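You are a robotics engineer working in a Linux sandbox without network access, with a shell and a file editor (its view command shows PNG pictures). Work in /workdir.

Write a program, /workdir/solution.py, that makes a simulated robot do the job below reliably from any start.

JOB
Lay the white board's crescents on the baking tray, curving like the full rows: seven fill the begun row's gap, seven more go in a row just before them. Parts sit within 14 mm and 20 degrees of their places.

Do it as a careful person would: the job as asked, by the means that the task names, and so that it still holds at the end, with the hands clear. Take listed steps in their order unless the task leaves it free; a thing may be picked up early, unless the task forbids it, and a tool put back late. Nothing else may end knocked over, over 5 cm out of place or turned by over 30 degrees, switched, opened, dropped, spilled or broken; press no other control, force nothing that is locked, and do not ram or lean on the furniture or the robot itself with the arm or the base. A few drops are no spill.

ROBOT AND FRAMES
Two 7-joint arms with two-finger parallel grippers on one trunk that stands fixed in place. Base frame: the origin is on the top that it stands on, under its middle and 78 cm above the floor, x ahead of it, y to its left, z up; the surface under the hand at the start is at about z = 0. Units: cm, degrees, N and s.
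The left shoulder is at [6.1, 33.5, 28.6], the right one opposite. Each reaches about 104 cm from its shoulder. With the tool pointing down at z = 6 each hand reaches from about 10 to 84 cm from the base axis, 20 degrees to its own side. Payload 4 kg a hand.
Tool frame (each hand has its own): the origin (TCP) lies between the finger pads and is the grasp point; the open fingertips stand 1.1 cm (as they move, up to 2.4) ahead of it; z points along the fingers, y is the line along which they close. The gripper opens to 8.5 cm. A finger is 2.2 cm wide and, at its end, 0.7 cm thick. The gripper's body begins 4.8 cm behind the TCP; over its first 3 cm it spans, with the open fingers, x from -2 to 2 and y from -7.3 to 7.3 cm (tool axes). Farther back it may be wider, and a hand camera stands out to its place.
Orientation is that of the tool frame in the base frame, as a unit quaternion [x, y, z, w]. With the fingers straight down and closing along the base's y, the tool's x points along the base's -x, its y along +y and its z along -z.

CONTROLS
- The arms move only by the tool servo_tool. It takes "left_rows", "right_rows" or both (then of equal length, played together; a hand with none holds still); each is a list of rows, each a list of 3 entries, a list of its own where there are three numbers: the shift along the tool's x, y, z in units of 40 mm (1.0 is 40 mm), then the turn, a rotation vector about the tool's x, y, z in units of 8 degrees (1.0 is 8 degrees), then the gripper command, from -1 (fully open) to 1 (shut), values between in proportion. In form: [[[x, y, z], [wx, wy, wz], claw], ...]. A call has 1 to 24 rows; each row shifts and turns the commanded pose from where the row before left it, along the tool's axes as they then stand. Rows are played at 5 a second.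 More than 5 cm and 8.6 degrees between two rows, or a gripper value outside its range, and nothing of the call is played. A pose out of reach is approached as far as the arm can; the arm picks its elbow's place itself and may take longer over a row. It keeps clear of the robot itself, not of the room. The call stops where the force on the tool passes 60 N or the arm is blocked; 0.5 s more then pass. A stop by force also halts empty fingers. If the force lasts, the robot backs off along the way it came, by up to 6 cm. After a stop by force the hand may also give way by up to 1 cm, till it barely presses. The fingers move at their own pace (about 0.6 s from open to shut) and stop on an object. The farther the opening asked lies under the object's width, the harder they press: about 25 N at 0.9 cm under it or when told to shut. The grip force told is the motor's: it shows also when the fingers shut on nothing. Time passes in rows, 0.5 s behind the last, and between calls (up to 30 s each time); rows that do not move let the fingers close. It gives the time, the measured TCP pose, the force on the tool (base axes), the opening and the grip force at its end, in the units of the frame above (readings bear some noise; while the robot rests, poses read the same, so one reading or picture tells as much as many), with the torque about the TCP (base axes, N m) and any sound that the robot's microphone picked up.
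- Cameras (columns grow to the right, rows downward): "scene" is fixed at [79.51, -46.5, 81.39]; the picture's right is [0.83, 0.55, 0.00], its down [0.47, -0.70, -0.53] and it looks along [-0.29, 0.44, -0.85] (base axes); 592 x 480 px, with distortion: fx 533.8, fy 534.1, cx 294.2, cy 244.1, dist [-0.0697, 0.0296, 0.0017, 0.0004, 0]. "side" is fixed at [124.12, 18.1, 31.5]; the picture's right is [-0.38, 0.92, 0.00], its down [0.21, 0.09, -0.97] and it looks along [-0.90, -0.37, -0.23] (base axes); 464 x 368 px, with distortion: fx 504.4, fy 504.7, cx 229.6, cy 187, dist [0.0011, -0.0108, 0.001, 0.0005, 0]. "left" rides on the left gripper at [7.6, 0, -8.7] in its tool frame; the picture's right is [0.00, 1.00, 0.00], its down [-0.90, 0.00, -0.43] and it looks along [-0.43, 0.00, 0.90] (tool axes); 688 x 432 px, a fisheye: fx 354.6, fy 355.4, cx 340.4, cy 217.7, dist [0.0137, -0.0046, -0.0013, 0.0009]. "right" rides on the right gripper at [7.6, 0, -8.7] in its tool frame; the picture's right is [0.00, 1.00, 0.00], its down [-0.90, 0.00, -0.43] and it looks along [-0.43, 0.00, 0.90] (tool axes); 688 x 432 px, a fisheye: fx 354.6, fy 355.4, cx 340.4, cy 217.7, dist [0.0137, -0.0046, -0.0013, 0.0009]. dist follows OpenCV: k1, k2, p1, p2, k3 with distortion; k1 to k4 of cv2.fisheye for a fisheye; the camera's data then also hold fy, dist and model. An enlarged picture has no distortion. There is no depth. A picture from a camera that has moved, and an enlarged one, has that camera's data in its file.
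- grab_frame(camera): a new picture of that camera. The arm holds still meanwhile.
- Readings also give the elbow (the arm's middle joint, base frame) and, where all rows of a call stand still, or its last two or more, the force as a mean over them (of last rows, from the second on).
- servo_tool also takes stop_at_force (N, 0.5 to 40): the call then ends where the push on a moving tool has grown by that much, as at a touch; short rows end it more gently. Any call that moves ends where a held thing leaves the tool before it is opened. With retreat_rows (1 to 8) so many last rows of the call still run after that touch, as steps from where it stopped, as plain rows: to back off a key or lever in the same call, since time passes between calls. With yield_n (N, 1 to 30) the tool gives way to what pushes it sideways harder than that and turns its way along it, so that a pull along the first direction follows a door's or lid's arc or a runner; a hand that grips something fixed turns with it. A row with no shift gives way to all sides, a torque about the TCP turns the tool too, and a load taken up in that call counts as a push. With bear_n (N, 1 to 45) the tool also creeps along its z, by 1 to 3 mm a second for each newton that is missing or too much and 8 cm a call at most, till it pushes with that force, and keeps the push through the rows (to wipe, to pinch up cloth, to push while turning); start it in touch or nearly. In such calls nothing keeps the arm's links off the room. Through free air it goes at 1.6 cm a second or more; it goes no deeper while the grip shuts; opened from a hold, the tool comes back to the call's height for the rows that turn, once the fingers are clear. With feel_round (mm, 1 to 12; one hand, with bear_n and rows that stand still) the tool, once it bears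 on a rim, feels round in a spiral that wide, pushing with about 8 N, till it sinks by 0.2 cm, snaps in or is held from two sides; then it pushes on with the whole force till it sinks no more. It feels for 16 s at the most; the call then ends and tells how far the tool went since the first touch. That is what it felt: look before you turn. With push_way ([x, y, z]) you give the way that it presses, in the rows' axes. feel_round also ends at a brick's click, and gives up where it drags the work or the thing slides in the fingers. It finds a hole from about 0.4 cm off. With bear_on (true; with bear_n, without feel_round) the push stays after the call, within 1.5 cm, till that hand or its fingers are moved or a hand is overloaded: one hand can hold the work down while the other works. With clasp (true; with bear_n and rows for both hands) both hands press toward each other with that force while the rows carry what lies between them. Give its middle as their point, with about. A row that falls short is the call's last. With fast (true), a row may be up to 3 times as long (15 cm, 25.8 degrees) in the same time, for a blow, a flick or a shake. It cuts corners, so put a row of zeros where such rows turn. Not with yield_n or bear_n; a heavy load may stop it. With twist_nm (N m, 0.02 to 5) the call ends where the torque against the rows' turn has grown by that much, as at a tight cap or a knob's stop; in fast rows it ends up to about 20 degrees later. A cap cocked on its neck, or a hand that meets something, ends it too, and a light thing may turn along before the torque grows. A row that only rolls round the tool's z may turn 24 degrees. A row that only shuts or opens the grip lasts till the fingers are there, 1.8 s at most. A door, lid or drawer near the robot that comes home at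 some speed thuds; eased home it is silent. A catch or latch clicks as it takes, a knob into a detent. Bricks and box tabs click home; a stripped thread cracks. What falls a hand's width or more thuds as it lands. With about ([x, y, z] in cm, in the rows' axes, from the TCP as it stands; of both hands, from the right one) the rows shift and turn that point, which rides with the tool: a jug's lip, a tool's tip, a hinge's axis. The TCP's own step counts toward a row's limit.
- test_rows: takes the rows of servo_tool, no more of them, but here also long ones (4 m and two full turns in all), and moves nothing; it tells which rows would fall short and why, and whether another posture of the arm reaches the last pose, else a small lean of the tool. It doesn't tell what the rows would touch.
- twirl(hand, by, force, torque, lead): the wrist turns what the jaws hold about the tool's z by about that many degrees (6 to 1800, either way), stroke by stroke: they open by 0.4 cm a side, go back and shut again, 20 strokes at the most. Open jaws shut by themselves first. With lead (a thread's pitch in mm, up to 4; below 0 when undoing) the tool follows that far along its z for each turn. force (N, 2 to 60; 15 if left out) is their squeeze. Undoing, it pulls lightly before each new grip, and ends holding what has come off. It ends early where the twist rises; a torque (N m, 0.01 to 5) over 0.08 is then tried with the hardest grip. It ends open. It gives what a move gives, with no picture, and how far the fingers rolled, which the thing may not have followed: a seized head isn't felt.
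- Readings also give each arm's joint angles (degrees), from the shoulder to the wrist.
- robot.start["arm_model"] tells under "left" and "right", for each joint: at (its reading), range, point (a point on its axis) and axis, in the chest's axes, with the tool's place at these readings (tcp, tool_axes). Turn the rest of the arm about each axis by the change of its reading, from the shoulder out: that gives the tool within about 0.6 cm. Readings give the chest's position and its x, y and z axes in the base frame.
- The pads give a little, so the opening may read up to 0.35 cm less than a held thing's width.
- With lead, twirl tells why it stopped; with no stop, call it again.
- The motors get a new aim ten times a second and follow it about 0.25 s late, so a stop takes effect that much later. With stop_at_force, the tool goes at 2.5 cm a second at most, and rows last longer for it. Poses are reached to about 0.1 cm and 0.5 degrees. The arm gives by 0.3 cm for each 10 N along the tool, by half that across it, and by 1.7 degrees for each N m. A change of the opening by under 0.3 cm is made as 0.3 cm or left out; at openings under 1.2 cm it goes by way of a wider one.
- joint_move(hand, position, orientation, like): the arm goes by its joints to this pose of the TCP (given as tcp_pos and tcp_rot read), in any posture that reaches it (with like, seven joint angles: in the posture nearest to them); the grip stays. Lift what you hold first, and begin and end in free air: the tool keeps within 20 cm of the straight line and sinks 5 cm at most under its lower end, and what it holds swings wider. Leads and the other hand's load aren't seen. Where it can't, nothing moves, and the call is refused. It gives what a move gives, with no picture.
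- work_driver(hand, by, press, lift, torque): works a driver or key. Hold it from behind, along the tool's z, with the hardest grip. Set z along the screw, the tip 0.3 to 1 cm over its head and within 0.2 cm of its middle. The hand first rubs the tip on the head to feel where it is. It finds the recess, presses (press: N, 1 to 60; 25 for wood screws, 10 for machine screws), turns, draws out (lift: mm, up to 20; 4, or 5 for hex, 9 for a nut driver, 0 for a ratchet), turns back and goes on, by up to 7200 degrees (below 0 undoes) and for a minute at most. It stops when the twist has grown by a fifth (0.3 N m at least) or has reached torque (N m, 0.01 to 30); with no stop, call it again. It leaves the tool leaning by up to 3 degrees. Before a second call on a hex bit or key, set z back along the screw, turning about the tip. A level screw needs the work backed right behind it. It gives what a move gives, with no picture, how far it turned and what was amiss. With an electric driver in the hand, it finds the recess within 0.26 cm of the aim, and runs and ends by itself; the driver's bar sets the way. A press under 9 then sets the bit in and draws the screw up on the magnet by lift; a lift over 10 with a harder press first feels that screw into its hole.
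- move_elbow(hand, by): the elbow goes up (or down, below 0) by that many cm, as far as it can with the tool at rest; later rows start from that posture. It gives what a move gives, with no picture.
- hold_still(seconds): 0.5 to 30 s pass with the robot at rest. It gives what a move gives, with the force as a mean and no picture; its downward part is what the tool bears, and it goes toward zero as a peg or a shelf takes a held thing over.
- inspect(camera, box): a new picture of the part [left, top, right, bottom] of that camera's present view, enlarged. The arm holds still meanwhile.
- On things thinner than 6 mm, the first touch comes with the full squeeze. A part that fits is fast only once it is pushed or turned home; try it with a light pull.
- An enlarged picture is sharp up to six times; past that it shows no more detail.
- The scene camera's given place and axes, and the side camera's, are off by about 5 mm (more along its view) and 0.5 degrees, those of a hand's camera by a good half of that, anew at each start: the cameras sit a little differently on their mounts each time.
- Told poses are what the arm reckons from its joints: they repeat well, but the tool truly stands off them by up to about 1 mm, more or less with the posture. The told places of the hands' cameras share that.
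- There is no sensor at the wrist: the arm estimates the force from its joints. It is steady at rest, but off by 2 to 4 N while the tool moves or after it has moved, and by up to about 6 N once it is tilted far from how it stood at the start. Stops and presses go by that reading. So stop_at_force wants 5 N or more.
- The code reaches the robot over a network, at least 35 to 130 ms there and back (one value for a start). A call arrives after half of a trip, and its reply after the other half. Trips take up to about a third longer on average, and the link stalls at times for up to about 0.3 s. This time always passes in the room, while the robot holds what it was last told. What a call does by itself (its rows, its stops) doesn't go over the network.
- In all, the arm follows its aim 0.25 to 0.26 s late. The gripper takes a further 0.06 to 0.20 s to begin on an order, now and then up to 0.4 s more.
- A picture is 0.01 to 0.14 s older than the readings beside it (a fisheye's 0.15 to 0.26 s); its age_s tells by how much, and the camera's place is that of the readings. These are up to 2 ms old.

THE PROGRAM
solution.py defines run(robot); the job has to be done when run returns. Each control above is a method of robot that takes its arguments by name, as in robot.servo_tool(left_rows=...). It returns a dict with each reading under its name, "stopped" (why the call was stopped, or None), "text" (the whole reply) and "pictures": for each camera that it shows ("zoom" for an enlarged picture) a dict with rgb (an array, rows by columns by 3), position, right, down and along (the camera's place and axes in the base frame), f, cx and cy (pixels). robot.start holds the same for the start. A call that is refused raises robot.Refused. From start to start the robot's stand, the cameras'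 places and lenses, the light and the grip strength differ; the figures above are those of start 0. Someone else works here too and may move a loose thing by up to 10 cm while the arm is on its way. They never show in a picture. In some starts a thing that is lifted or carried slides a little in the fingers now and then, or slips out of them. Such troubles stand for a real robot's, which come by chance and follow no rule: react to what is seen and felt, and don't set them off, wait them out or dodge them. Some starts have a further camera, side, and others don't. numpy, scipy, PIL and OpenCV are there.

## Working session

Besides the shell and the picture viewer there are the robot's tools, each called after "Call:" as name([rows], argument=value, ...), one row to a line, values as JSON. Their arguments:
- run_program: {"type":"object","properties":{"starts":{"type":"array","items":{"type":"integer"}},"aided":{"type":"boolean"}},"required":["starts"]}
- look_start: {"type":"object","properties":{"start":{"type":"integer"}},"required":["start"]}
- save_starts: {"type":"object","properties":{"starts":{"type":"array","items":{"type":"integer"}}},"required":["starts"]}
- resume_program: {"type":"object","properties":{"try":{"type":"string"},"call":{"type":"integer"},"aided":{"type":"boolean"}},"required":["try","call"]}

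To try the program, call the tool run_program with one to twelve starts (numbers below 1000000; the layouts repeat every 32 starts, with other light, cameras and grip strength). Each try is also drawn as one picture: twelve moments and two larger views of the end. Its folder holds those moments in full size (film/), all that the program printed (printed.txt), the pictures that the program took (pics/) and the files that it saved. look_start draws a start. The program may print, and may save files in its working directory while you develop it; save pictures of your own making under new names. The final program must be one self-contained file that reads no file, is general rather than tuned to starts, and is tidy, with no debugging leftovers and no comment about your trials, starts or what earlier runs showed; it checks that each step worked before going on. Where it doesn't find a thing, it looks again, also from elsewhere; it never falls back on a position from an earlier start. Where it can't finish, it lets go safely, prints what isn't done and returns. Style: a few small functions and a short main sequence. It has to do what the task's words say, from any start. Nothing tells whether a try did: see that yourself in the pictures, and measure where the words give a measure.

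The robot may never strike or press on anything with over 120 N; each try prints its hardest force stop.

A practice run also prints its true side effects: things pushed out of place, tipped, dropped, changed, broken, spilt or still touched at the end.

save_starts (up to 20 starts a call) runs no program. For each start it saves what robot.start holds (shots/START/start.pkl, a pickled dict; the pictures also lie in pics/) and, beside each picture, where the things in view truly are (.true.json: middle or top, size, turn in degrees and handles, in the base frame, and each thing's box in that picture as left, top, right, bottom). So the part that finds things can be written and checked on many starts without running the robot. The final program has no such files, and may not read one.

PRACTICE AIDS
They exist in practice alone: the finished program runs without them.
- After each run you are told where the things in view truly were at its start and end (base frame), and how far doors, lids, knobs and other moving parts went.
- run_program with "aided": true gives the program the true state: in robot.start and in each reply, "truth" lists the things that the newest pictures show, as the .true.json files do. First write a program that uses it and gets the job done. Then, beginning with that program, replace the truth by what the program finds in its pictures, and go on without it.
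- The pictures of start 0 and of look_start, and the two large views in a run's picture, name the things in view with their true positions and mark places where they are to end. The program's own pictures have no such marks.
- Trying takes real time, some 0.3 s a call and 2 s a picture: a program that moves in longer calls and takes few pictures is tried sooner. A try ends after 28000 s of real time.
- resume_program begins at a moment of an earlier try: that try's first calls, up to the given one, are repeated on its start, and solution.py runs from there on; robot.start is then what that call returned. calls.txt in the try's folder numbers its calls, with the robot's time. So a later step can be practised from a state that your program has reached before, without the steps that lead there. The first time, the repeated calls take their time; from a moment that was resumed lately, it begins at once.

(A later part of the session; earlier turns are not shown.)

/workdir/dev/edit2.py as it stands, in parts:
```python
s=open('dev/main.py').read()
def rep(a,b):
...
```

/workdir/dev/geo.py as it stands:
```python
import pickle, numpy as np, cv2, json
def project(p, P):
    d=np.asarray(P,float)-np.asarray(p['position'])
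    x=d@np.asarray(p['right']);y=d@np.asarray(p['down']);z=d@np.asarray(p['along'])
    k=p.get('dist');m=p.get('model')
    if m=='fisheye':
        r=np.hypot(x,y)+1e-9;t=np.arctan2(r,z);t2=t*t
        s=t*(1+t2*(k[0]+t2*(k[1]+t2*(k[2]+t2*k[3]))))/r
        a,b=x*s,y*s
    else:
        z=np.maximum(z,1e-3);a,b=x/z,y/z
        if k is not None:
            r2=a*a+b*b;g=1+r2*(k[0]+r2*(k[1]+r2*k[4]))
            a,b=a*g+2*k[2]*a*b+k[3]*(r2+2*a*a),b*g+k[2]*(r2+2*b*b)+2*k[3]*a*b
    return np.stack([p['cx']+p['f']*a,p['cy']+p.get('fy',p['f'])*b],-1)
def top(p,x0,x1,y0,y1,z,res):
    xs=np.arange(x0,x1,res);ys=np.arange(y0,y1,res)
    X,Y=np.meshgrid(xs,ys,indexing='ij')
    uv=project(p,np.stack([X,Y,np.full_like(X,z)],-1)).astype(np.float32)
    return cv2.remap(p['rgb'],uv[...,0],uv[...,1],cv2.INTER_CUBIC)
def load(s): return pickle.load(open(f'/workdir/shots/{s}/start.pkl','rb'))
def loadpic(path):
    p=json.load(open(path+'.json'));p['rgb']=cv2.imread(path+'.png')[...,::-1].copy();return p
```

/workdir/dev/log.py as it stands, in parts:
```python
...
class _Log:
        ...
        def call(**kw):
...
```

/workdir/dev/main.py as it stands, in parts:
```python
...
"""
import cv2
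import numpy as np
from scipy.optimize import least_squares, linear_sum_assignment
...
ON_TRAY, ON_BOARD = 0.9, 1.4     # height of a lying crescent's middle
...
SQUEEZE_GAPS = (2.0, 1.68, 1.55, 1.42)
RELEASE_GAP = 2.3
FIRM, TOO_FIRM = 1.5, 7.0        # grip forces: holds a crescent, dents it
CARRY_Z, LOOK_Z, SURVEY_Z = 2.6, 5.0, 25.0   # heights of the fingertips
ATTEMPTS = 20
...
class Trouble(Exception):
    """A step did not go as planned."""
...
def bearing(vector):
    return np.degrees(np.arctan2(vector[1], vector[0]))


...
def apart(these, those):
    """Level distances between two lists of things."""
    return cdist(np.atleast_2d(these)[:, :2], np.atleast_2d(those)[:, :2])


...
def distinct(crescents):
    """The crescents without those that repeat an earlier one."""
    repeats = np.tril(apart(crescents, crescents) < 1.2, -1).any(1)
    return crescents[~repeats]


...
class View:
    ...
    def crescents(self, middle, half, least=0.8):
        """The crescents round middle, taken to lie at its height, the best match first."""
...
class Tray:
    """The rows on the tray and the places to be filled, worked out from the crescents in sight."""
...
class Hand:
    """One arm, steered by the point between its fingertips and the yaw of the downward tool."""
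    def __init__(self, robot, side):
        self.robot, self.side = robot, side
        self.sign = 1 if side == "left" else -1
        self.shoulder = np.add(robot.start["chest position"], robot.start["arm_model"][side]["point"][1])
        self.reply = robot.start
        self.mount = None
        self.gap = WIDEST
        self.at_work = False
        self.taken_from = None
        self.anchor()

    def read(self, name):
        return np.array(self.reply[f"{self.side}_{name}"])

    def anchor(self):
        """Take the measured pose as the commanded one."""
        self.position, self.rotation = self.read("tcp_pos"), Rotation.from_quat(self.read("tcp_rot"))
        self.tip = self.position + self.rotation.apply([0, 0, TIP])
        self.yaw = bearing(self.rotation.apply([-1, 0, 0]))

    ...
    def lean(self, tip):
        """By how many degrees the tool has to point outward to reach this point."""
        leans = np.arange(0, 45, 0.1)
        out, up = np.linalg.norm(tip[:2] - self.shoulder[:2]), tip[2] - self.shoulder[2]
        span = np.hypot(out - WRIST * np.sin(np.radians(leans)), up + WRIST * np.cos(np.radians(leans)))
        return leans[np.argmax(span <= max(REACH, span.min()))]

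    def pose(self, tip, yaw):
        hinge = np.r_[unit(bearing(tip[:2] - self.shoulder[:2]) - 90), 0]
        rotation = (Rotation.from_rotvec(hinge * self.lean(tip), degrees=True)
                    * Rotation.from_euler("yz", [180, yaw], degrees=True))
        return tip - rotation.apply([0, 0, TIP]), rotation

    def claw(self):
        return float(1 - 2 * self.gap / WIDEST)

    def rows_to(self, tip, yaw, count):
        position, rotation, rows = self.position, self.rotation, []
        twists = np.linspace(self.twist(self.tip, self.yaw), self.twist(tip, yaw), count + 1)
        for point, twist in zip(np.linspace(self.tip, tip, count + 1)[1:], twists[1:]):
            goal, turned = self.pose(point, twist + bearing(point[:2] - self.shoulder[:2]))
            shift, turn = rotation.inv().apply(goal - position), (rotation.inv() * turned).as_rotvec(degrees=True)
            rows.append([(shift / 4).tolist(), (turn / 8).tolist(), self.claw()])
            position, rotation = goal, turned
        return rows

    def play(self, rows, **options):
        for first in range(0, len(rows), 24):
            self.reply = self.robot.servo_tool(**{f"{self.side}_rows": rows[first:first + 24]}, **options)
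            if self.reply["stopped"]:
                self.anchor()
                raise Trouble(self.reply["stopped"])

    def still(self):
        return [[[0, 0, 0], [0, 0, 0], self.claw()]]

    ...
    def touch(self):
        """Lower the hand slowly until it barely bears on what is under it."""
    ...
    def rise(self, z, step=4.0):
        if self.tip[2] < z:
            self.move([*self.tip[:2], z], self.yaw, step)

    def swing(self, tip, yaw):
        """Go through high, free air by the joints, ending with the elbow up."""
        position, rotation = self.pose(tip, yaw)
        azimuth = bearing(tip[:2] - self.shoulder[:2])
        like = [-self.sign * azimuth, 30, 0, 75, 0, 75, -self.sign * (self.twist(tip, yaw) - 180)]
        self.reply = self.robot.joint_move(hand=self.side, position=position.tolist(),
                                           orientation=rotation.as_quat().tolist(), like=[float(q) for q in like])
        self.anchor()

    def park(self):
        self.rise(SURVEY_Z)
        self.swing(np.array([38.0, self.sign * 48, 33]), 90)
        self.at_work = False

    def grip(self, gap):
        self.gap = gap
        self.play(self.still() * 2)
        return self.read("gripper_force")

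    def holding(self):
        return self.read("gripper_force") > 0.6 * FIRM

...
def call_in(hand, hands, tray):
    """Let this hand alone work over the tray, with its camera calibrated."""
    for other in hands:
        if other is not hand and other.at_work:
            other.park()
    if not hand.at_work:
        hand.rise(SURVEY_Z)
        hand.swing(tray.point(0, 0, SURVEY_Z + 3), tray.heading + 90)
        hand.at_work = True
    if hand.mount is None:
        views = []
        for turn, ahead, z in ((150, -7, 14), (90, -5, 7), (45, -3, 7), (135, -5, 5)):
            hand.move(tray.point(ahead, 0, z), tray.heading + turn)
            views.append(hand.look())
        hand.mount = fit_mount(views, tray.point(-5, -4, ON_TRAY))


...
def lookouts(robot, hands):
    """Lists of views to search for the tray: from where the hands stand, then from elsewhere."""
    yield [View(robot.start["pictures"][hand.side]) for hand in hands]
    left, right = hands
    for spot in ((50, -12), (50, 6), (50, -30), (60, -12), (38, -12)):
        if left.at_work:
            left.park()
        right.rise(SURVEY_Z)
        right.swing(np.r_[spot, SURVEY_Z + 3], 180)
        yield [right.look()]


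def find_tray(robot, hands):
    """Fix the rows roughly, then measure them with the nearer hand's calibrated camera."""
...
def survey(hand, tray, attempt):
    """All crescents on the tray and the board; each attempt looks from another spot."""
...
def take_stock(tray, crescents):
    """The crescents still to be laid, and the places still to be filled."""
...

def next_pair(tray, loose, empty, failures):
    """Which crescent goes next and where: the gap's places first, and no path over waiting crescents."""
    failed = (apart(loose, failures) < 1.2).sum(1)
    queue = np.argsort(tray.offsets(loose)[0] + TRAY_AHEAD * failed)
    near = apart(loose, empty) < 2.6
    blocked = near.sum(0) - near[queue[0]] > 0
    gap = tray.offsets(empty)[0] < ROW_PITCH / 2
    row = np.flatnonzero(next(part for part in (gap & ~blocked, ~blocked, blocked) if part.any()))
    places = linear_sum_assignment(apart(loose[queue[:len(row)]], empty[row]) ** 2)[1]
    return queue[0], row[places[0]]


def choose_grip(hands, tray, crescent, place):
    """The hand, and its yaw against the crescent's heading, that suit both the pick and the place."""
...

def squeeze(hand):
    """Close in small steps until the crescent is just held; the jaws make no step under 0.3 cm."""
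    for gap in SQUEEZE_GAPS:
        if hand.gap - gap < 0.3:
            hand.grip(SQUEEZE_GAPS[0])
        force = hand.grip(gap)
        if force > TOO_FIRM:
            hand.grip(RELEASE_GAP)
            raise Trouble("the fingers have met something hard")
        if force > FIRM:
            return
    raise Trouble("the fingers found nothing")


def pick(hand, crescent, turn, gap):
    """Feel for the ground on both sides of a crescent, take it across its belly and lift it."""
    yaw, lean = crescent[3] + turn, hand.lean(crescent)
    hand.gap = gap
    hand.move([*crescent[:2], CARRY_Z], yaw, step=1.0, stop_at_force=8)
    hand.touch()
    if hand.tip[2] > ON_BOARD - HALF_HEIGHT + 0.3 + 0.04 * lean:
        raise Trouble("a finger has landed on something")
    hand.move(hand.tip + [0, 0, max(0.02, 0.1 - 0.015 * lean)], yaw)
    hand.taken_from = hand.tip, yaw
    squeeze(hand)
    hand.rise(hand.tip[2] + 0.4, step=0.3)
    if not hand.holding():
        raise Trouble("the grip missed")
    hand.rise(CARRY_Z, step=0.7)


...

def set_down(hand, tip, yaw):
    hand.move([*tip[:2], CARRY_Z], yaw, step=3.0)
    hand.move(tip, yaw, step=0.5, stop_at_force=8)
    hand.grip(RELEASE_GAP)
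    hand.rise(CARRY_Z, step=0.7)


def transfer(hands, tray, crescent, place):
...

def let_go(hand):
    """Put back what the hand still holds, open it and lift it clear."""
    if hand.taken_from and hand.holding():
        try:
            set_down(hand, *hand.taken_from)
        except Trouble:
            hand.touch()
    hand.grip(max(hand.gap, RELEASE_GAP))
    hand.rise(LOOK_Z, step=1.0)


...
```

```bash
cd /workdir && cat > dev/edit3.py <<'E'
s=open('dev/main.py').read()
def rep(a,b):
    global s
    assert s.count(a)==1,(s.count(a),a)
    s=s.replace(a,b)
rep('''        self.at_work = False
        self.taken_from = None
''','''        self.at_work = self.parked = False
        self.taken_from = None
''')
rep(s[s.index('    def play(self'):s.index('    def still(self')],'''    def call(self, control, **arguments):
        try:
            self.reply = control(**arguments)
        except self.robot.Refused as refusal:
            raise Trouble(refusal)
        if self.reply["stopped"]:
            self.anchor()
            raise Trouble(self.reply["stopped"])

    def play(self, rows, **options):
        for first in range(0, len(rows), 24):
            self.call(self.robot.servo_tool, **{f"{self.side}_rows": rows[first:first + 24]}, **options)

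''')
rep(s[s.index('    def rows_to(self'):s.index('    def call(self')],'''    def rows_to(self, tip, yaw, count):
        position, rotation, rows = self.position, self.rotation, []
        first_twist, last_twist = self.twist(self.tip, self.yaw), self.twist(tip, yaw)
        askew = (self.pose(self.tip, self.yaw)[1].inv() * rotation).as_rotvec()
        for done in np.linspace(0, 1, count + 1)[1:]:
            point, twist = self.tip + done * (tip - self.tip), first_twist + done * (last_twist - first_twist)
            goal, turned = self.pose(point, twist + bearing(point[:2] - self.shoulder[:2]))
            turned = turned * Rotation.from_rotvec((1 - done) * askew)
            shift, turn = rotation.inv().apply(goal - position), (rotation.inv() * turned).as_rotvec(degrees=True)
            rows.append([(shift / 4).tolist(), (turn / 8).tolist(), self.claw()])
            position, rotation = goal, turned
        return rows

''')
rep('''        self.reply = self.robot.joint_move(hand=self.side, position=position.tolist(),
                                           orientation=rotation.as_quat().tolist(), like=[float(q) for q in like])
        self.anchor()

    def park(self):
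        self.rise(SURVEY_Z)
        self.swing(np.array([38.0, self.sign * 48, 33]), 90)
        self.at_work = False
''','''        self.rise(SURVEY_Z)
        self.call(self.robot.joint_move, hand=self.side, position=position.tolist(),
                  orientation=rotation.as_quat().tolist(), like=np.array(like).tolist())
        self.anchor()

    def park(self):
        if not self.parked:
            self.swing(np.array([38.0, self.sign * 48, 33]), 90)
        self.at_work, self.parked = False, True
''')
rep('''        if other is not hand and other.at_work:
            other.park()
    if not hand.at_work:
        hand.rise(SURVEY_Z)
        hand.swing(tray.point(0, 0, SURVEY_Z + 3), tray.heading + 90)
        hand.at_work = True
''','''        if other is not hand:
            other.park()
    if not hand.at_work:
        hand.swing(tray.point(0, 0, SURVEY_Z + 3), tray.heading + 90)
        hand.at_work, hand.parked = True, False
''')
rep('''        if left.at_work:
            left.park()
        right.rise(SURVEY_Z)
        right.swing(np.r_[spot, SURVEY_Z + 3], 180)
''','''        left.park()
        right.swing(np.r_[spot, SURVEY_Z + 3], 180)
        right.at_work = right.parked = False
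''')
rep(s[s.index('def squeeze'):s.index('def pick(')],'''def squeeze(hand):
    """Close in small steps until the crescent is just held; the jaws make no step under 0.3 cm."""
    for gap in SQUEEZE_GAPS:
        if hand.gap - gap < 0.3:
            hand.grip(SQUEEZE_GAPS[0])
        force = hand.grip(gap)
        if force > FIRM:
            break
    if not FIRM < force < TOO_FIRM:
        hand.grip(RELEASE_GAP)
        raise Trouble("the fingers have not found a crescent")


''')
rep('''def set_down(hand, tip, yaw):
''','''def set_down(hand, tip, yaw):
    hand.rise(CARRY_Z, step=0.7)
''')
rep(s[s.index('def let_go'):],'''def let_go(hands):
    """Put back what is still held, open the fingers and lift them clear."""
    for hand in hands:
        if hand.at_work:
            if hand.taken_from and hand.holding():
                try:
                    set_down(hand, *hand.taken_from)
                except Trouble:
                    hand.touch()
            hand.grip(max(hand.gap, RELEASE_GAP))
            hand.rise(LOOK_Z, step=1.0)


def fill(hands, tray):
    """Lay crescents until a survey shows every place filled."""
    tried, empty = np.zeros((0, 4)), tray.places
    for attempt in range(ATTEMPTS):
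        try:
            hand = max(hands, key=lambda hand: (hand.mount is not None, hand.at_work))
            call_in(hand, hands, tray)
            loose, empty = take_stock(tray, survey(hand, tray, attempt))
            print(len(loose), "loose,", len(empty), "empty")
            if not len(empty):
                return
            while len(loose) and len(empty):
                i, j = next_pair(tray, loose, empty, tried)
                tried = np.r_[tried, loose[[i]]]
                transfer(hands, tray, loose[i], empty[j])
                loose, empty = np.delete(loose, i, axis=0), np.delete(empty, j, axis=0)
        except Trouble as trouble:
            print(f"Looking again: {trouble}.")
            let_go(hands)
    if len(empty):
        raise Trouble(f"{len(empty)} of the places are still empty")


def run(robot):
    hands = [Hand(robot, "left"), Hand(robot, "right")]
    try:
        fill(hands, find_tray(robot, hands))
        print("Both rows are laid.")
    except Trouble as trouble:
        print(f"The rows are not complete: {trouble}.")
        with suppress(Trouble):
            let_go(hands)
''')
rep('import cv2\n','from contextlib import suppress\n\nimport cv2\n')
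rep('def next_pair(tray, loose, empty, failures):','def next_pair(tray, loose, empty, tried):')
rep('failed = (apart(loose, failures) < 1.2).sum(1)','failed = (apart(loose, tried) < 1.2).sum(1)')
open('dev/main.py','w').write(s)
E
python3 dev/edit3.py && python3 - <<'E'
import sys;sys.path.insert(0,'dev')
from geo import load,json
from main import *
class R: pass
for s in range(32):
    r=R();r.start=load(s)
    hs=[Hand(r,'left'),Hand(r,'right')]
    out=[]
    for h in hs: out+=[h.tip.round().tolist(),round(h.yaw),round(np.degrees((h.pose(h.tip,h.yaw)[1].inv()*h.rotation).magnitude())),round(h.read('elbow')[2])]
    views=next(lookouts(r,hs))
    try:
        seen = [view.crescents(np.r_[view.eye[:2] + 28 * view.axes[:2, 2], ON_TRAY], 36) for view in views]
        t=Tray(distinct(np.concatenate(seen)))
        tr=json.load(open(f'shots/{s}/pics/000_scene.true.json'))['things']
        c=np.array([x['centre']+[x['yaw']-84.4] for x in tr if x['name']=='shaped crescent']).reshape(-1,4)
        ch=[choose_grip(hs,t,x,t.places[3]) for x in c]
        print(s,out,t.middle.round(),round(t.heading),len(c),'maxlean %.1f'%max([h.lean(x) for (h,_),x in zip(ch,c)]+[0]),'left',sum(h.side=='left' for h,_ in ch))
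    except Trouble as e: print(s,out,e)
E
```

```text
0 [[45.0, 11.0, 24.0], 0, 0, 67, [47.0, -27.0, 26.0], 0, 0, 62] [ 49. -14.] 1 14 maxlean 6.2 left 3
1 [[38.0, 1.0, 25.0], 0, 0, 68, [42.0, -35.0, 23.0], 0, 0, 66] [ 54. -22.] 3 14 maxlean 6.9 left 0
2 [[45.0, 11.0, 21.0], 0, 0, 67, [49.0, -24.0, 27.0], 0, 0, 65] [44. -7.] 0 14 maxlean 0.0 left 8
3 [[44.0, 14.0, 23.0], 0, 0, 68, [43.0, -16.0, 30.0], 0, 0, 69] [49.  0.] -2 14 maxlean 4.3 left 9
4 [[45.0, 12.0, 27.0], 0, 0, 67, [46.0, -29.0, 26.0], 0, 0, 61] [ 51. -15.] -2 14 maxlean 8.5 left 1
5 [[54.0, 3.0, 30.0], 0, 0, 62, [45.0, -37.0, 23.0], 0, 0, 64] [ 43. -17.] -1 14 maxlean 0.0 left 3
6 [[44.0, 14.0, 30.0], 0, 0, 68, [47.0, -28.0, 26.0], 0, 0, 62] [ 49. -11.] -2 14 maxlean 6.7 left 3
7 [[45.0, 11.0, 23.0], 0, 0, 67, [54.0, -42.0, 22.0], 0, 0, 63] [ 45. -15.] -4 14 maxlean 0.0 left 3
8 [[54.0, -4.0, 28.0], 0, 0, 59, [41.0, -36.0, 28.0], 0, 0, 63] [ 46. -25.] -6 14 maxlean 0.0 left 0
9 [[44.0, 12.0, 25.0], 0, 0, 67, [46.0, -29.0, 28.0], 0, 0, 62] [ 49. -15.] 2 14 maxlean 5.1 left 3
10 [[46.0, 5.0, 22.0], 0, 0, 66, [48.0, -40.0, 30.0], 0, 0, 66] [ 42. -15.] 3 14 maxlean 0.0 left 5
11 [[54.0, 5.0, 30.0], 0, 0, 62, [53.0, -38.0, 26.0], 0, 0, 63] [ 47. -18.] 6 14 maxlean 0.0 left 3
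12 [[54.0, 8.0, 29.0], 0, 0, 63, [41.0, -36.0, 32.0], 0, 0, 64] [ 53. -21.] -1 14 maxlean 6.9 left 0
13 [[54.0, -2.0, 28.0], 0, 0, 60, [50.0, -57.0, 22.0], 0, 0, 65] [ 50. -24.] -6 14 maxlean 0.9 left 0
14 [[45.0, 7.0, 26.0], 0, 0, 67, [51.0, -47.0, 25.0], 0, 0, 65] [ 48. -17.] -4 14 maxlean 0.8 left 1
15 [[44.0, 14.0, 30.0], 0, 0, 68, [44.0, -32.0, 22.0], 0, 0, 62] [49. -8.] -4 14 maxlean 8.7 left 5
16 [[43.0, 15.0, 27.0], 0, 0, 68, [49.0, -24.0, 24.0], 0, 0, 66] [46. -4.] 4 14 maxlean 1.6 left 9
17 [[47.0, 28.0, 28.0], 0, 0, 64, [43.0, -15.0, 28.0], 0, 0, 68] [44.  2.] 2 14 maxlean 0.0 left 11
18 [[54.0, 5.0, 28.0], 0, 0, 62, [45.0, -31.0, 26.0], 0, 0, 61] [ 41. -16.] 8 14 maxlean 0.0 left 6
19 [[54.0, 7.0, 30.0], 0, 0, 63, [48.0, -26.0, 29.0], 0, 0, 64] [ 43. -12.] 4 14 maxlean 0.0 left 6
20 [[54.0, 3.0, 26.0], 0, 0, 59, [44.0, -45.0, 31.0], 0, 0, 68] [ 54. -25.] -3 14 maxlean 6.1 left 0
21 [[42.0, 18.0, 31.0], 0, 0, 70, [54.0, -24.0, 22.0], 0, 0, 62] [50. -6.] 42 14 maxlean 7.6 left 12
22 [[44.0, 13.0, 32.0], 0, 0, 68, [47.0, -27.0, 32.0], 0, 0, 66] [47. -4.] 7 14 maxlean 1.8 left 9
23 [[37.0, -5.0, 24.0], 0, 0, 66, [48.0, -58.0, 22.0], 0, 0, 66] the begun row's gap is not in sight
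24 [[54.0, -0.0, 31.0], 0, 0, 60, [53.0, -46.0, 25.0], 0, 0, 63] [ 52. -22.] -3 14 maxlean 5.3 left 0
25 [[54.0, 4.0, 26.0], 0, 0, 62, [41.0, -36.0, 25.0], 0, 0, 66] [ 52. -21.] -2 14 maxlean 4.5 left 0
26 [[54.0, 6.0, 29.0], 0, 0, 63, [48.0, -45.0, 26.0], 0, 0, 66] [ 48. -23.] -5 14 maxlean 0.0 left 0
27 [[48.0, 25.0, 25.0], 0, 0, 61, [48.0, -25.0, 24.0], 0, 0, 63] [49.  1.] -5 14 maxlean 6.2 left 9
28 [[43.0, 16.0, 24.0], 0, 0, 68, [53.0, -31.0, 22.0], 0, 0, 62] [47. -7.] -1 14 maxlean 3.8 left 6
29 [[38.0, -2.0, 31.0], 0, 0, 68, [46.0, -50.0, 23.0], 0, 0, 67] [ 48. -25.] -5 14 maxlean 0.0 left 0
30 [[54.0, 26.0, 24.0], 0, 0, 63, [49.0, -24.0, 28.0], 0, 0, 65] [50.  2.] -6 14 maxlean 7.3 left 9
31 [[42.0, 18.0, 23.0], 0, 0, 68, [49.0, -24.0, 25.0], 0, 0, 64] [47. -4.] -1 14 maxlean 3.0 left 8
```

```bash
cd /workdir && cat dev/main.py dev/log.py > solution.py && python3 -c "import solution"
```

```text
(no output)
```

Call:
run_program(starts=[4,21,23], aided=true)

```text
start 4: the program ran to its end; ended at 628 s after 430 calls; force stops 0; side effects: crescent tipped; shaped broken; picture: runs/010_start4/film.png
truly, at the start (base frame, cm): shaped crescent middle [65.3, -28.4, 1.4], turned 36.0 degrees; shaped crescent middle [65.2, -21.4, 1.4], turned 136.0 degrees; shaped crescent middle [65.5, -15.0, 1.4], turned 148.0 degrees; shaped crescent middle [65.7, -8.2, 1.4], turned 40.0 degrees; shaped crescent middle [66.1, -1.8, 1.4], turned 40.0 degrees; shaped crescent middle [70.4, -28.6, 1.4], turned 44.0 degrees; shaped crescent middle [70.7, -21.7, 1.4], turned 141.0 degrees; shaped crescent middle [70.8, -15.4, 1.4], turned 50.0 degrees; shaped crescent middle [71.2, -8.6, 1.4], turned 148.0 degrees; shaped crescent middle [71.5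, -1.7, 1.4], turned 50.0 degrees; shaped crescent middle [76.1, -24.9, 1.4], turned 120.0 degrees; shaped crescent middle [76.6, -18.8, 1.4], turned 144.0 degrees; shaped crescent middle [76.4, -11.7, 1.4], turned 67.0 degrees; shaped crescent middle [76.9, -5.1, 1.4], turned 142.0 degrees; mixer speed slider middle [44.0, 9.6, 15.4], slid to 0.0 (shut 0.0, open 2.4); hand mixer middle [46.9, 9.9, 7.5], turned 92.0 degrees
truly, at the end (base frame, cm): shaped crescent middle [51.3, -22.4, 0.9], turned 84.0 degrees; shaped crescent middle [51.3, -14.6, 0.9], turned 84.0 degrees; shaped crescent middle [51.4, -10.7, 0.9], turned 84.0 degrees; shaped crescent middle [51.2, -18.4, 0.9], turned 84.0 degrees; shaped crescent middle [54.7, -3.1, 0.9], turned 85.0 degrees; shaped crescent middle [54.5, -26.3, 0.9], turned 85.0 degrees; shaped crescent middle [54.6, -18.5, 0.9], turned 85.0 degrees; shaped crescent middle [54.6, -14.6, 0.9], turned 86.0 degrees; shaped crescent middle [54.7, -6.9, 0.9], turned 87.0 degrees; shaped crescent middle [51.4, -3.0, 0.9], turned 85.0 degrees; shaped crescent middle [54.6, -22.4, 0.9], turned 85.0 degrees; shaped crescent middle [51.2, -26.2, 0.9], turned 86.0 degrees; shaped crescent middle [54.6, -10.9, 0.9], turned 86.0 degrees; shaped crescent middle [51.2, -6.7, 0.9], turned 84.0 degrees; mixer speed slider middle [44.0, 9.6, 15.4], slid to 0.0 (shut 0.0, open 2.4); dough crescent middle [48.4, -6.7, 0.8]
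truly, parts that move: mixer speed slider slides from 0 (shut) to 24 (open) mm: 0 at the start, 0 to 0 on the way, 0 at the end
70]    in hand -0.23 -2.0
[176]    laid [-0.01, 0.05, 0.0, 1.79]
[178] right 90 [72.79, -9.59, 1.4, 81.94] -> [51.47, -7.0, 0.9, -0.51] lean 0.0 3.0
[185] Looking again: stopped in row 2 (right hand): the held thing left the tool; the commanded pose is now the measured one.
[196] 10 loose, 10 empty
[198] right 90 [76.29, -24.76, 1.4, 35.17] -> [51.3, -26.33, 0.9, -0.51] lean 0.0 3.0
[203] Looking again: stopped in row 2 (right hand): the held thing left the tool; the commanded pose is now the measured one.
[214] 10 loose, 10 empty
[216] right 90 [76.66, -18.68, 1.4, 60.28] -> [51.3, -26.33, 0.9, -0.51] lean 1.4 3.0
[225]    in hand -0.06 0.8
[231]    laid [0.04, 0.14, 0.0, 2.35]
[233] right 90 [76.52, -11.83, 1.4, 342.57] -> [51.37, -18.6, 0.9, -0.51] lean 4.1 3.0
[239] Looking again: the fingers have not found a crescent.
[245] 9 loose, 9 empty
[247] right 90 [77.01, -5.19, 1.4, 58.22] -> [51.47, -7.0, 0.9, -0.51] lean 8.6 3.0
[256]    in hand -0.11 0.9
[262]    laid [-0.13, 0.12, 0.0, 0.16]
[264] right 90 [65.73, -8.26, 1.4, 317.11] -> [51.37, -18.6, 0.9, -0.51] lean 0.0 3.0
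[273]    in hand -0.1 1.1
[279]    laid [-0.01, 0.11, 0.0, 0.5]
[281] right 90 [66.2, -2.0, 1.4, 317.53] -> [54.81, -3.16, 0.9, -0.51] lean 0.0 3.0
[290]    in hand 0.03 1.5
[296]    laid [-0.03, 0.01, 0.0, 1.48]
[298] right 90 [70.56, -28.75, 1.4, 320.81] -> [54.6, -26.36, 0.9, -0.51] lean 0.0 3.0
[307]    in hand 0.03 1.6
[313]    laid [0.03, -0.02, 0.0, 0.46]
[315] right 90 [70.95, -15.48, 1.4, 328.9] -> [54.7, -14.76, 0.9, -0.51] lean 0.0 3.0
[326]    in hand -0.1 -0.7
[332]    laid [0.01, 0.08, 0.0, 2.88]
[334] right 90 [70.9, -21.6, 1.4, 58.74] -> [54.67, -18.63, 0.9, -0.51] lean 0.0 3.0
[343]    in hand -0.02 0.8
[349]    laid [0.04, 0.11, 0.0, 1.6]
[351] right 90 [72.75, -9.54, 1.4, 84.23] -> [54.77, -7.02, 0.9, -0.51] lean 0.0 3.0
[358] Looking again: stopped in row 2 (right hand): the held thing left the tool; the commanded pose is now the measured one.
[369] 3 loose, 3 empty
[371] right 90 [76.37, -24.83, 1.4, 35.84] -> [54.64, -22.49, 0.9, -0.51] lean 0.0 3.0
[380]    in hand -0.03 1.5
[386]    laid [0.07, -0.02, 0.0, 0.95]
[388] right 90 [76.61, -11.63, 1.4, 347.05] -> [54.74, -10.89, 0.9, -0.51] lean 4.3 3.0
[399]    in hand 0.02 0.7
[405]    laid [-0.02, -0.08, 0.0, 2.41]
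[407] right 90 [72.76, -9.45, 1.4, 86.17] -> [54.77, -7.02, 0.9, -0.51] lean 0.0 3.0
[420]    in hand -0.07 -1.4
[426]    laid [0.02, 0.09, 0.0, 3.86]
[430] 0 loose, 0 empty
[430] Both rows are laid.

start 21: the program ran to its end; ended at 821 s after 562 calls; force stops 0; side effects: shaped broken; shaped broken; shaped broken; shaped broken; shaped broken; shaped broken; picture: runs/010_start21/film.png
truly, at the start (base frame, cm): shaped crescent middle [70.3, -7.1, 1.4], turned 79.0 degrees; shaped crescent middle [65.4, -2.0, 1.4], turned 179.0 degrees; shaped crescent middle [61.2, 2.8, 1.4], turned -169.0 degrees; shaped crescent middle [56.7, 7.9, 1.4], turned 83.0 degrees; shaped crescent middle [52.7, 12.9, 1.4], turned 83.0 degrees; shaped crescent middle [74.1, -3.7, 1.4], turned 86.0 degrees; shaped crescent middle [69.6, 1.4, 1.4], turned -176.0 degrees; shaped crescent middle [65.4, 6.2, 1.4], turned 93.0 degrees; shaped crescent middle [61.0, 11.4, 1.4], turned -169.0 degrees; shaped crescent middle [56.6, 16.6, 1.4], turned 93.0 degrees; shaped crescent middle [75.7, 2.9, 1.4], turned 163.0 degrees; shaped crescent middle [71.9, 7.6, 1.4], turned -173.0 degrees; shaped crescent middle [66.9, 12.7, 1.4], turned 110.0 degrees; shaped crescent middle [62.8, 17.8, 1.4], turned -175.0 degrees; dough crescent middle [53.6, -25.1, 0.9]; dough crescent middle [56.2, -22.7, 0.9]
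truly, at the end (base frame, cm): shaped crescent middle [55.7, -12.3, 0.9], turned 127.0 degrees; shaped crescent middle [58.1, -9.9, 0.9], turned 129.0 degrees; shaped crescent middle [47.9, -3.5, 0.9], turned 128.0 degrees; shaped crescent middle [45.4, -0.6, 0.9], turned 128.0 degrees; shaped crescent middle [47.8, 1.5, 0.9], turned 129.0 degrees; shaped crescent middle [74.4, -3.7, 1.4], turned 84.0 degrees; shaped crescent middle [58.2, -15.1, 0.9], turned 129.0 degrees; shaped crescent middle [53.0, -4.2, 0.9], turned 129.0 degrees; shaped crescent middle [50.3, -1.3, 0.9], turned 129.0 degrees; shaped crescent middle [57.2, 16.6, 1.4], turned 91.0 degrees; shaped crescent middle [52.9, -9.2, 0.9], turned 126.0 degrees; shaped crescent middle [55.5, -7.1, 0.9], turned 128.0 degrees; shaped crescent middle [50.4, -6.4, 0.9], turned 128.0 degrees; shaped crescent middle [42.8, 2.1, 0.9], turned 128.0 degrees; shaping board middle [65.6, 6.5, 0.6], turned 131.0 degrees; dough crescent middle [40.2, 4.9, 0.9]
truly, parts that move: mixer speed slider slides from 0 (shut) to 24 (open) mm: 0 at the start, 0 to 0 on the way, 0 at the end
 -1.5
[303]    laid [-0.04, 0.11, 0.0, 2.86]
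[308] right 90 [74.37, -3.69, 1.4, 0.41] -> [60.77, -12.79, 0.9, 41.74] lean 5.3 3.0
[317] Looking again: stopped in row 2 (right hand): the held thing left the tool; the commanded pose is now the measured one.
[323] 5 loose, 5 empty
[325] right 90 [65.6, 6.26, 1.4, 8.91] -> [53.04, -4.13, 0.9, 41.74] lean 0.2 3.0
[334]    in hand -0.1 -2.5
[340]    laid [0.01, 0.13, 0.0, 2.25]
[342] right 90 [56.98, 16.65, 1.4, 5.9] -> [45.32, 4.52, 0.9, 41.74] lean 0.0 3.0
[352] Looking again: the fingers have not found a crescent.
[358] 4 loose, 4 empty
[362] left 90 [71.92, 7.75, 1.4, 101.98] -> [55.62, -7.02, 0.9, 41.74] lean 0.0 3.0
[375]    in hand -0.08 -1.7
[381]    laid [-0.04, 0.15, 0.0, 2.08]
[383] left 90 [65.48, -1.83, 1.4, 93.36] -> [58.19, -9.9, 0.9, 41.74] lean 0.0 3.0
[392] Looking again: stopped in row 2 (left hand): the held thing left the tool; the commanded pose is now the measured one.
[398] 3 loose, 3 empty
[402] right 90 [74.56, -3.6, 1.4, 0.71] -> [60.77, -12.79, 0.9, 41.74] lean 5.6 3.0
[412] Looking again: the fingers have not found a crescent.
[418] 3 loose, 3 empty
[420] right 90 [57.08, 16.57, 1.4, 5.13] -> [45.32, 4.52, 0.9, 41.74] lean 0.0 3.0
[430] Looking again: the fingers have not found a crescent.
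[436] 3 loose, 3 empty
[438] right 90 [65.5, -1.89, 1.4, 93.68] -> [58.19, -9.9, 0.9, 41.74] lean 0.0 3.0
[451]    in hand -0.07 -1.4
[457]    laid [-0.05, 0.14, 0.0, 2.45]
[459] right 90 [74.52, -3.72, 1.4, -0.37] -> [60.77, -12.79, 0.9, 41.74] lean 5.5 3.0
[469] Looking again: the fingers have not found a crescent.
[475] 2 loose, 2 empty
[477] right 90 [57.16, 16.7, 1.4, 6.97] -> [45.32, 4.52, 0.9, 41.74] lean 0.2 3.0
[487] Looking again: the fingers have not found a crescent.
[493] 2 loose, 2 empty
[495] right 90 [74.54, -3.66, 1.4, -1.08] -> [60.77, -12.79, 0.9, 41.74] lean 5.5 3.0
[505] Looking again: the fingers have not found a crescent.
[511] 2 loose, 2 empty
[513] right 90 [57.23, 16.67, 1.4, 5.2] -> [45.32, 4.52, 0.9, 41.74] lean 0.2 3.0
[523] Looking again: the fingers have not found a crescent.
[529] 2 loose, 2 empty
[531] right 90 [74.51, -3.63, 1.4, -1.03] -> [60.77, -12.79, 0.9, 41.74] lean 5.5 3.0
[541] Looking again: the fingers have not found a crescent.
[547] 2 loose, 2 empty
[549] right 90 [57.3, 16.64, 1.4, 5.0] -> [45.32, 4.52, 0.9, 41.74] lean 0.3 3.0
[559] Looking again: the fingers have not found a crescent.
[561] The rows are not complete: 2 of the places are still empty.

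start 23: the program ran to its end; ended at 376 s after 264 calls; force stops 0; side effects: none; picture: runs/010_start23/film.png
truly, at the start (base frame, cm): shaped crescent middle [59.0, -43.1, 1.4], turned 31.0 degrees; shaped crescent middle [59.5, -36.1, 1.4], turned 131.0 degrees; shaped crescent middle [60.2, -29.7, 1.4], turned 143.0 degrees; shaped crescent middle [61.0, -22.9, 1.4], turned 35.0 degrees; shaped crescent middle [62.0, -16.6, 1.4], turned 35.0 degrees; shaped crescent middle [64.0, -43.7, 1.4], turned 39.0 degrees; shaped crescent middle [64.9, -36.9, 1.4], turned 136.0 degrees; shaped crescent middle [65.5, -30.6, 1.4], turned 45.0 degrees; shaped crescent middle [66.5, -23.8, 1.4], turned 143.0 degrees; shaped crescent middle [67.4, -17.0, 1.4], turned 45.0 degrees; shaped crescent middle [70.0, -40.5, 1.4], turned 115.0 degrees; shaped crescent middle [71.0, -34.4, 1.4], turned 139.0 degrees; shaped crescent middle [71.4, -27.3, 1.4], turned 62.0 degrees; shaped crescent middle [72.4, -20.9, 1.4], turned 137.0 degrees; mixer speed slider middle [40.9, -3.4, 15.4], slid to 0.0 (shut 0.0, open 2.4); hand mixer middle [43.8, -3.4, 7.5], turned 88.0 degrees
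truly, at the end (base frame, cm): shaped crescent middle [45.3, -35.6, 0.9], turned 80.0 degrees; shaped crescent middle [46.1, -27.9, 0.9], turned 79.0 degrees; shaped crescent middle [46.4, -24.1, 0.9], turned 81.0 degrees; shaped crescent middle [46.8, -20.2, 0.9], turned 81.0 degrees; shaped crescent middle [47.2, -16.3, 0.9], turned 82.0 degrees; shaped crescent middle [44.9, -39.4, 0.9], turned 81.0 degrees; shaped crescent middle [45.6, -31.6, 0.9], turned 80.0 degrees; shaped crescent middle [49.0, -32.2, 0.9], turned 81.0 degrees; shaped crescent middle [49.7, -24.4, 0.9], turned 81.0 degrees; shaped crescent middle [50.5, -16.6, 0.9], turned 81.0 degrees; shaped crescent middle [48.3, -39.8, 0.9], turned 80.0 degrees; shaped crescent middle [48.6, -35.9, 0.9], turned 80.0 degrees; shaped crescent middle [49.3, -28.3, 0.9], turned 81.0 degrees; shaped crescent middle [50.1, -20.4, 0.9], turned 81.0 degrees; shaping board middle [65.7, -30.3, 0.6], turned 84.0 degrees; mixer speed slider middle [40.9, -3.4, 15.4], slid to 0.0 (shut 0.0, open 2.4)
truly, parts that move: mixer speed slider slides from 0 (shut) to 24 (open) mm: 0 at the start, 0 to 0 on the way, 0 at the end
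[0] Looking again: the begun row's gap is not in sight.
[14] mount [0.03 0.02 0.16] [-0.16  0.32  0.24]
[22] 14 loose, 14 empty
[24] right 90 [59.53, -35.94, 1.4, 46.26] -> [46.16, -28.0, 0.9, -5.73] lean 0.0 3.0
[33]    in hand -0.06 0.0
[39]    laid [0.08, 0.08, 0.0, 0.05]
[41] right 90 [60.29, -29.62, 1.4, 57.95] -> [46.55, -24.15, 0.9, -5.73] lean 0.0 3.0
[50]    in hand -0.1 -1.2
[56]    laid [0.03, -0.01, 0.0, 1.45]
[58] right 90 [59.1, -43.22, 1.4, 306.18] -> [45.38, -35.72, 0.9, -5.73] lean 0.0 3.0
[67]    in hand -0.08 -1.1
[73]    laid [0.07, 0.13, 0.0, 0.97]
[75] right 90 [61.04, -23.1, 1.4, 309.82] -> [46.93, -20.29, 0.9, -5.73] lean 0.0 3.0
[84]    in hand -0.0 -0.3
[90]    laid [0.04, 0.12, 0.0, 1.83]
[92] right 90 [62.14, -16.77, 1.4, 310.13] -> [47.32, -16.43, 0.9, -5.73] lean 0.0 3.0
[101]    in hand -0.09 -2.1
[107]    laid [-0.01, 0.07, 0.0, 2.85]
[109] right 90 [64.17, -43.75, 1.4, 313.74] -> [45.0, -39.58, 0.9, -5.73] lean 0.0 3.0
[118]    in hand -0.18 -1.3
[124]    laid [0.01, 0.14, 0.0, 2.01]
[126] right 90 [64.96, -36.83, 1.4, 51.32] -> [45.77, -31.86, 0.9, -5.73] lean 0.0 3.0
[135]    in hand -0.15 -0.3
[141]    laid [-0.0, 0.19, 0.0, 1.52]
[143] right 90 [65.67, -30.65, 1.4, 320.64] -> [49.06, -32.19, 0.9, -5.73] lean 0.0 3.0
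[152]    in hand -0.06 -1.7
[158]    laid [0.03, -0.02, 0.0, 2.2]
[160] right 90 [66.57, -23.69, 1.4, 57.95] -> [49.83, -24.48, 0.9, -5.73] lean 0.0 3.0
[169]    in hand -0.03 -0.5
[175]    laid [0.04, 0.12, 0.0, 2.1]
[177] right 90 [67.47, -17.15, 1.4, 320.5] -> [50.6, -16.76, 0.9, -5.73] lean 0.0 3.0
[186]    in hand -0.18 -1.4
[192]    laid [0.02, 0.05, 0.0, 1.88]
[194] right 90 [70.21, -40.45, 1.4, 29.37] -> [48.28, -39.91, 0.9, -5.73] lean 0.0 3.0
[203]    in hand 0.05 1.2
[209]    laid [0.13, 0.04, 0.0, 0.92]
[211] right 90 [71.53, -27.4, 1.4, 336.88] -> [49.44, -28.33, 0.9, -5.73] lean 0.0 3.0
[220]    in hand -0.03 -1.5
[226]    laid [0.01, 0.02, 0.0, 1.87]
[228] right 90 [71.05, -34.3, 1.4, 53.95] -> [48.67, -36.05, 0.9, -5.73] lean 0.0 3.0
[237]    in hand -0.04 -0.2
[243]    laid [0.05, 0.06, 0.0, 1.08]
[245] right 90 [72.47, -20.82, 1.4, 52.61] -> [50.22, -20.62, 0.9, -5.73] lean 0.0 3.0
[254]    in hand -0.22 -1.5
[260]    laid [0.02, 0.18, 0.0, 2.04]
[264] 0 loose, 0 empty
[264] Both rows are laid.
```

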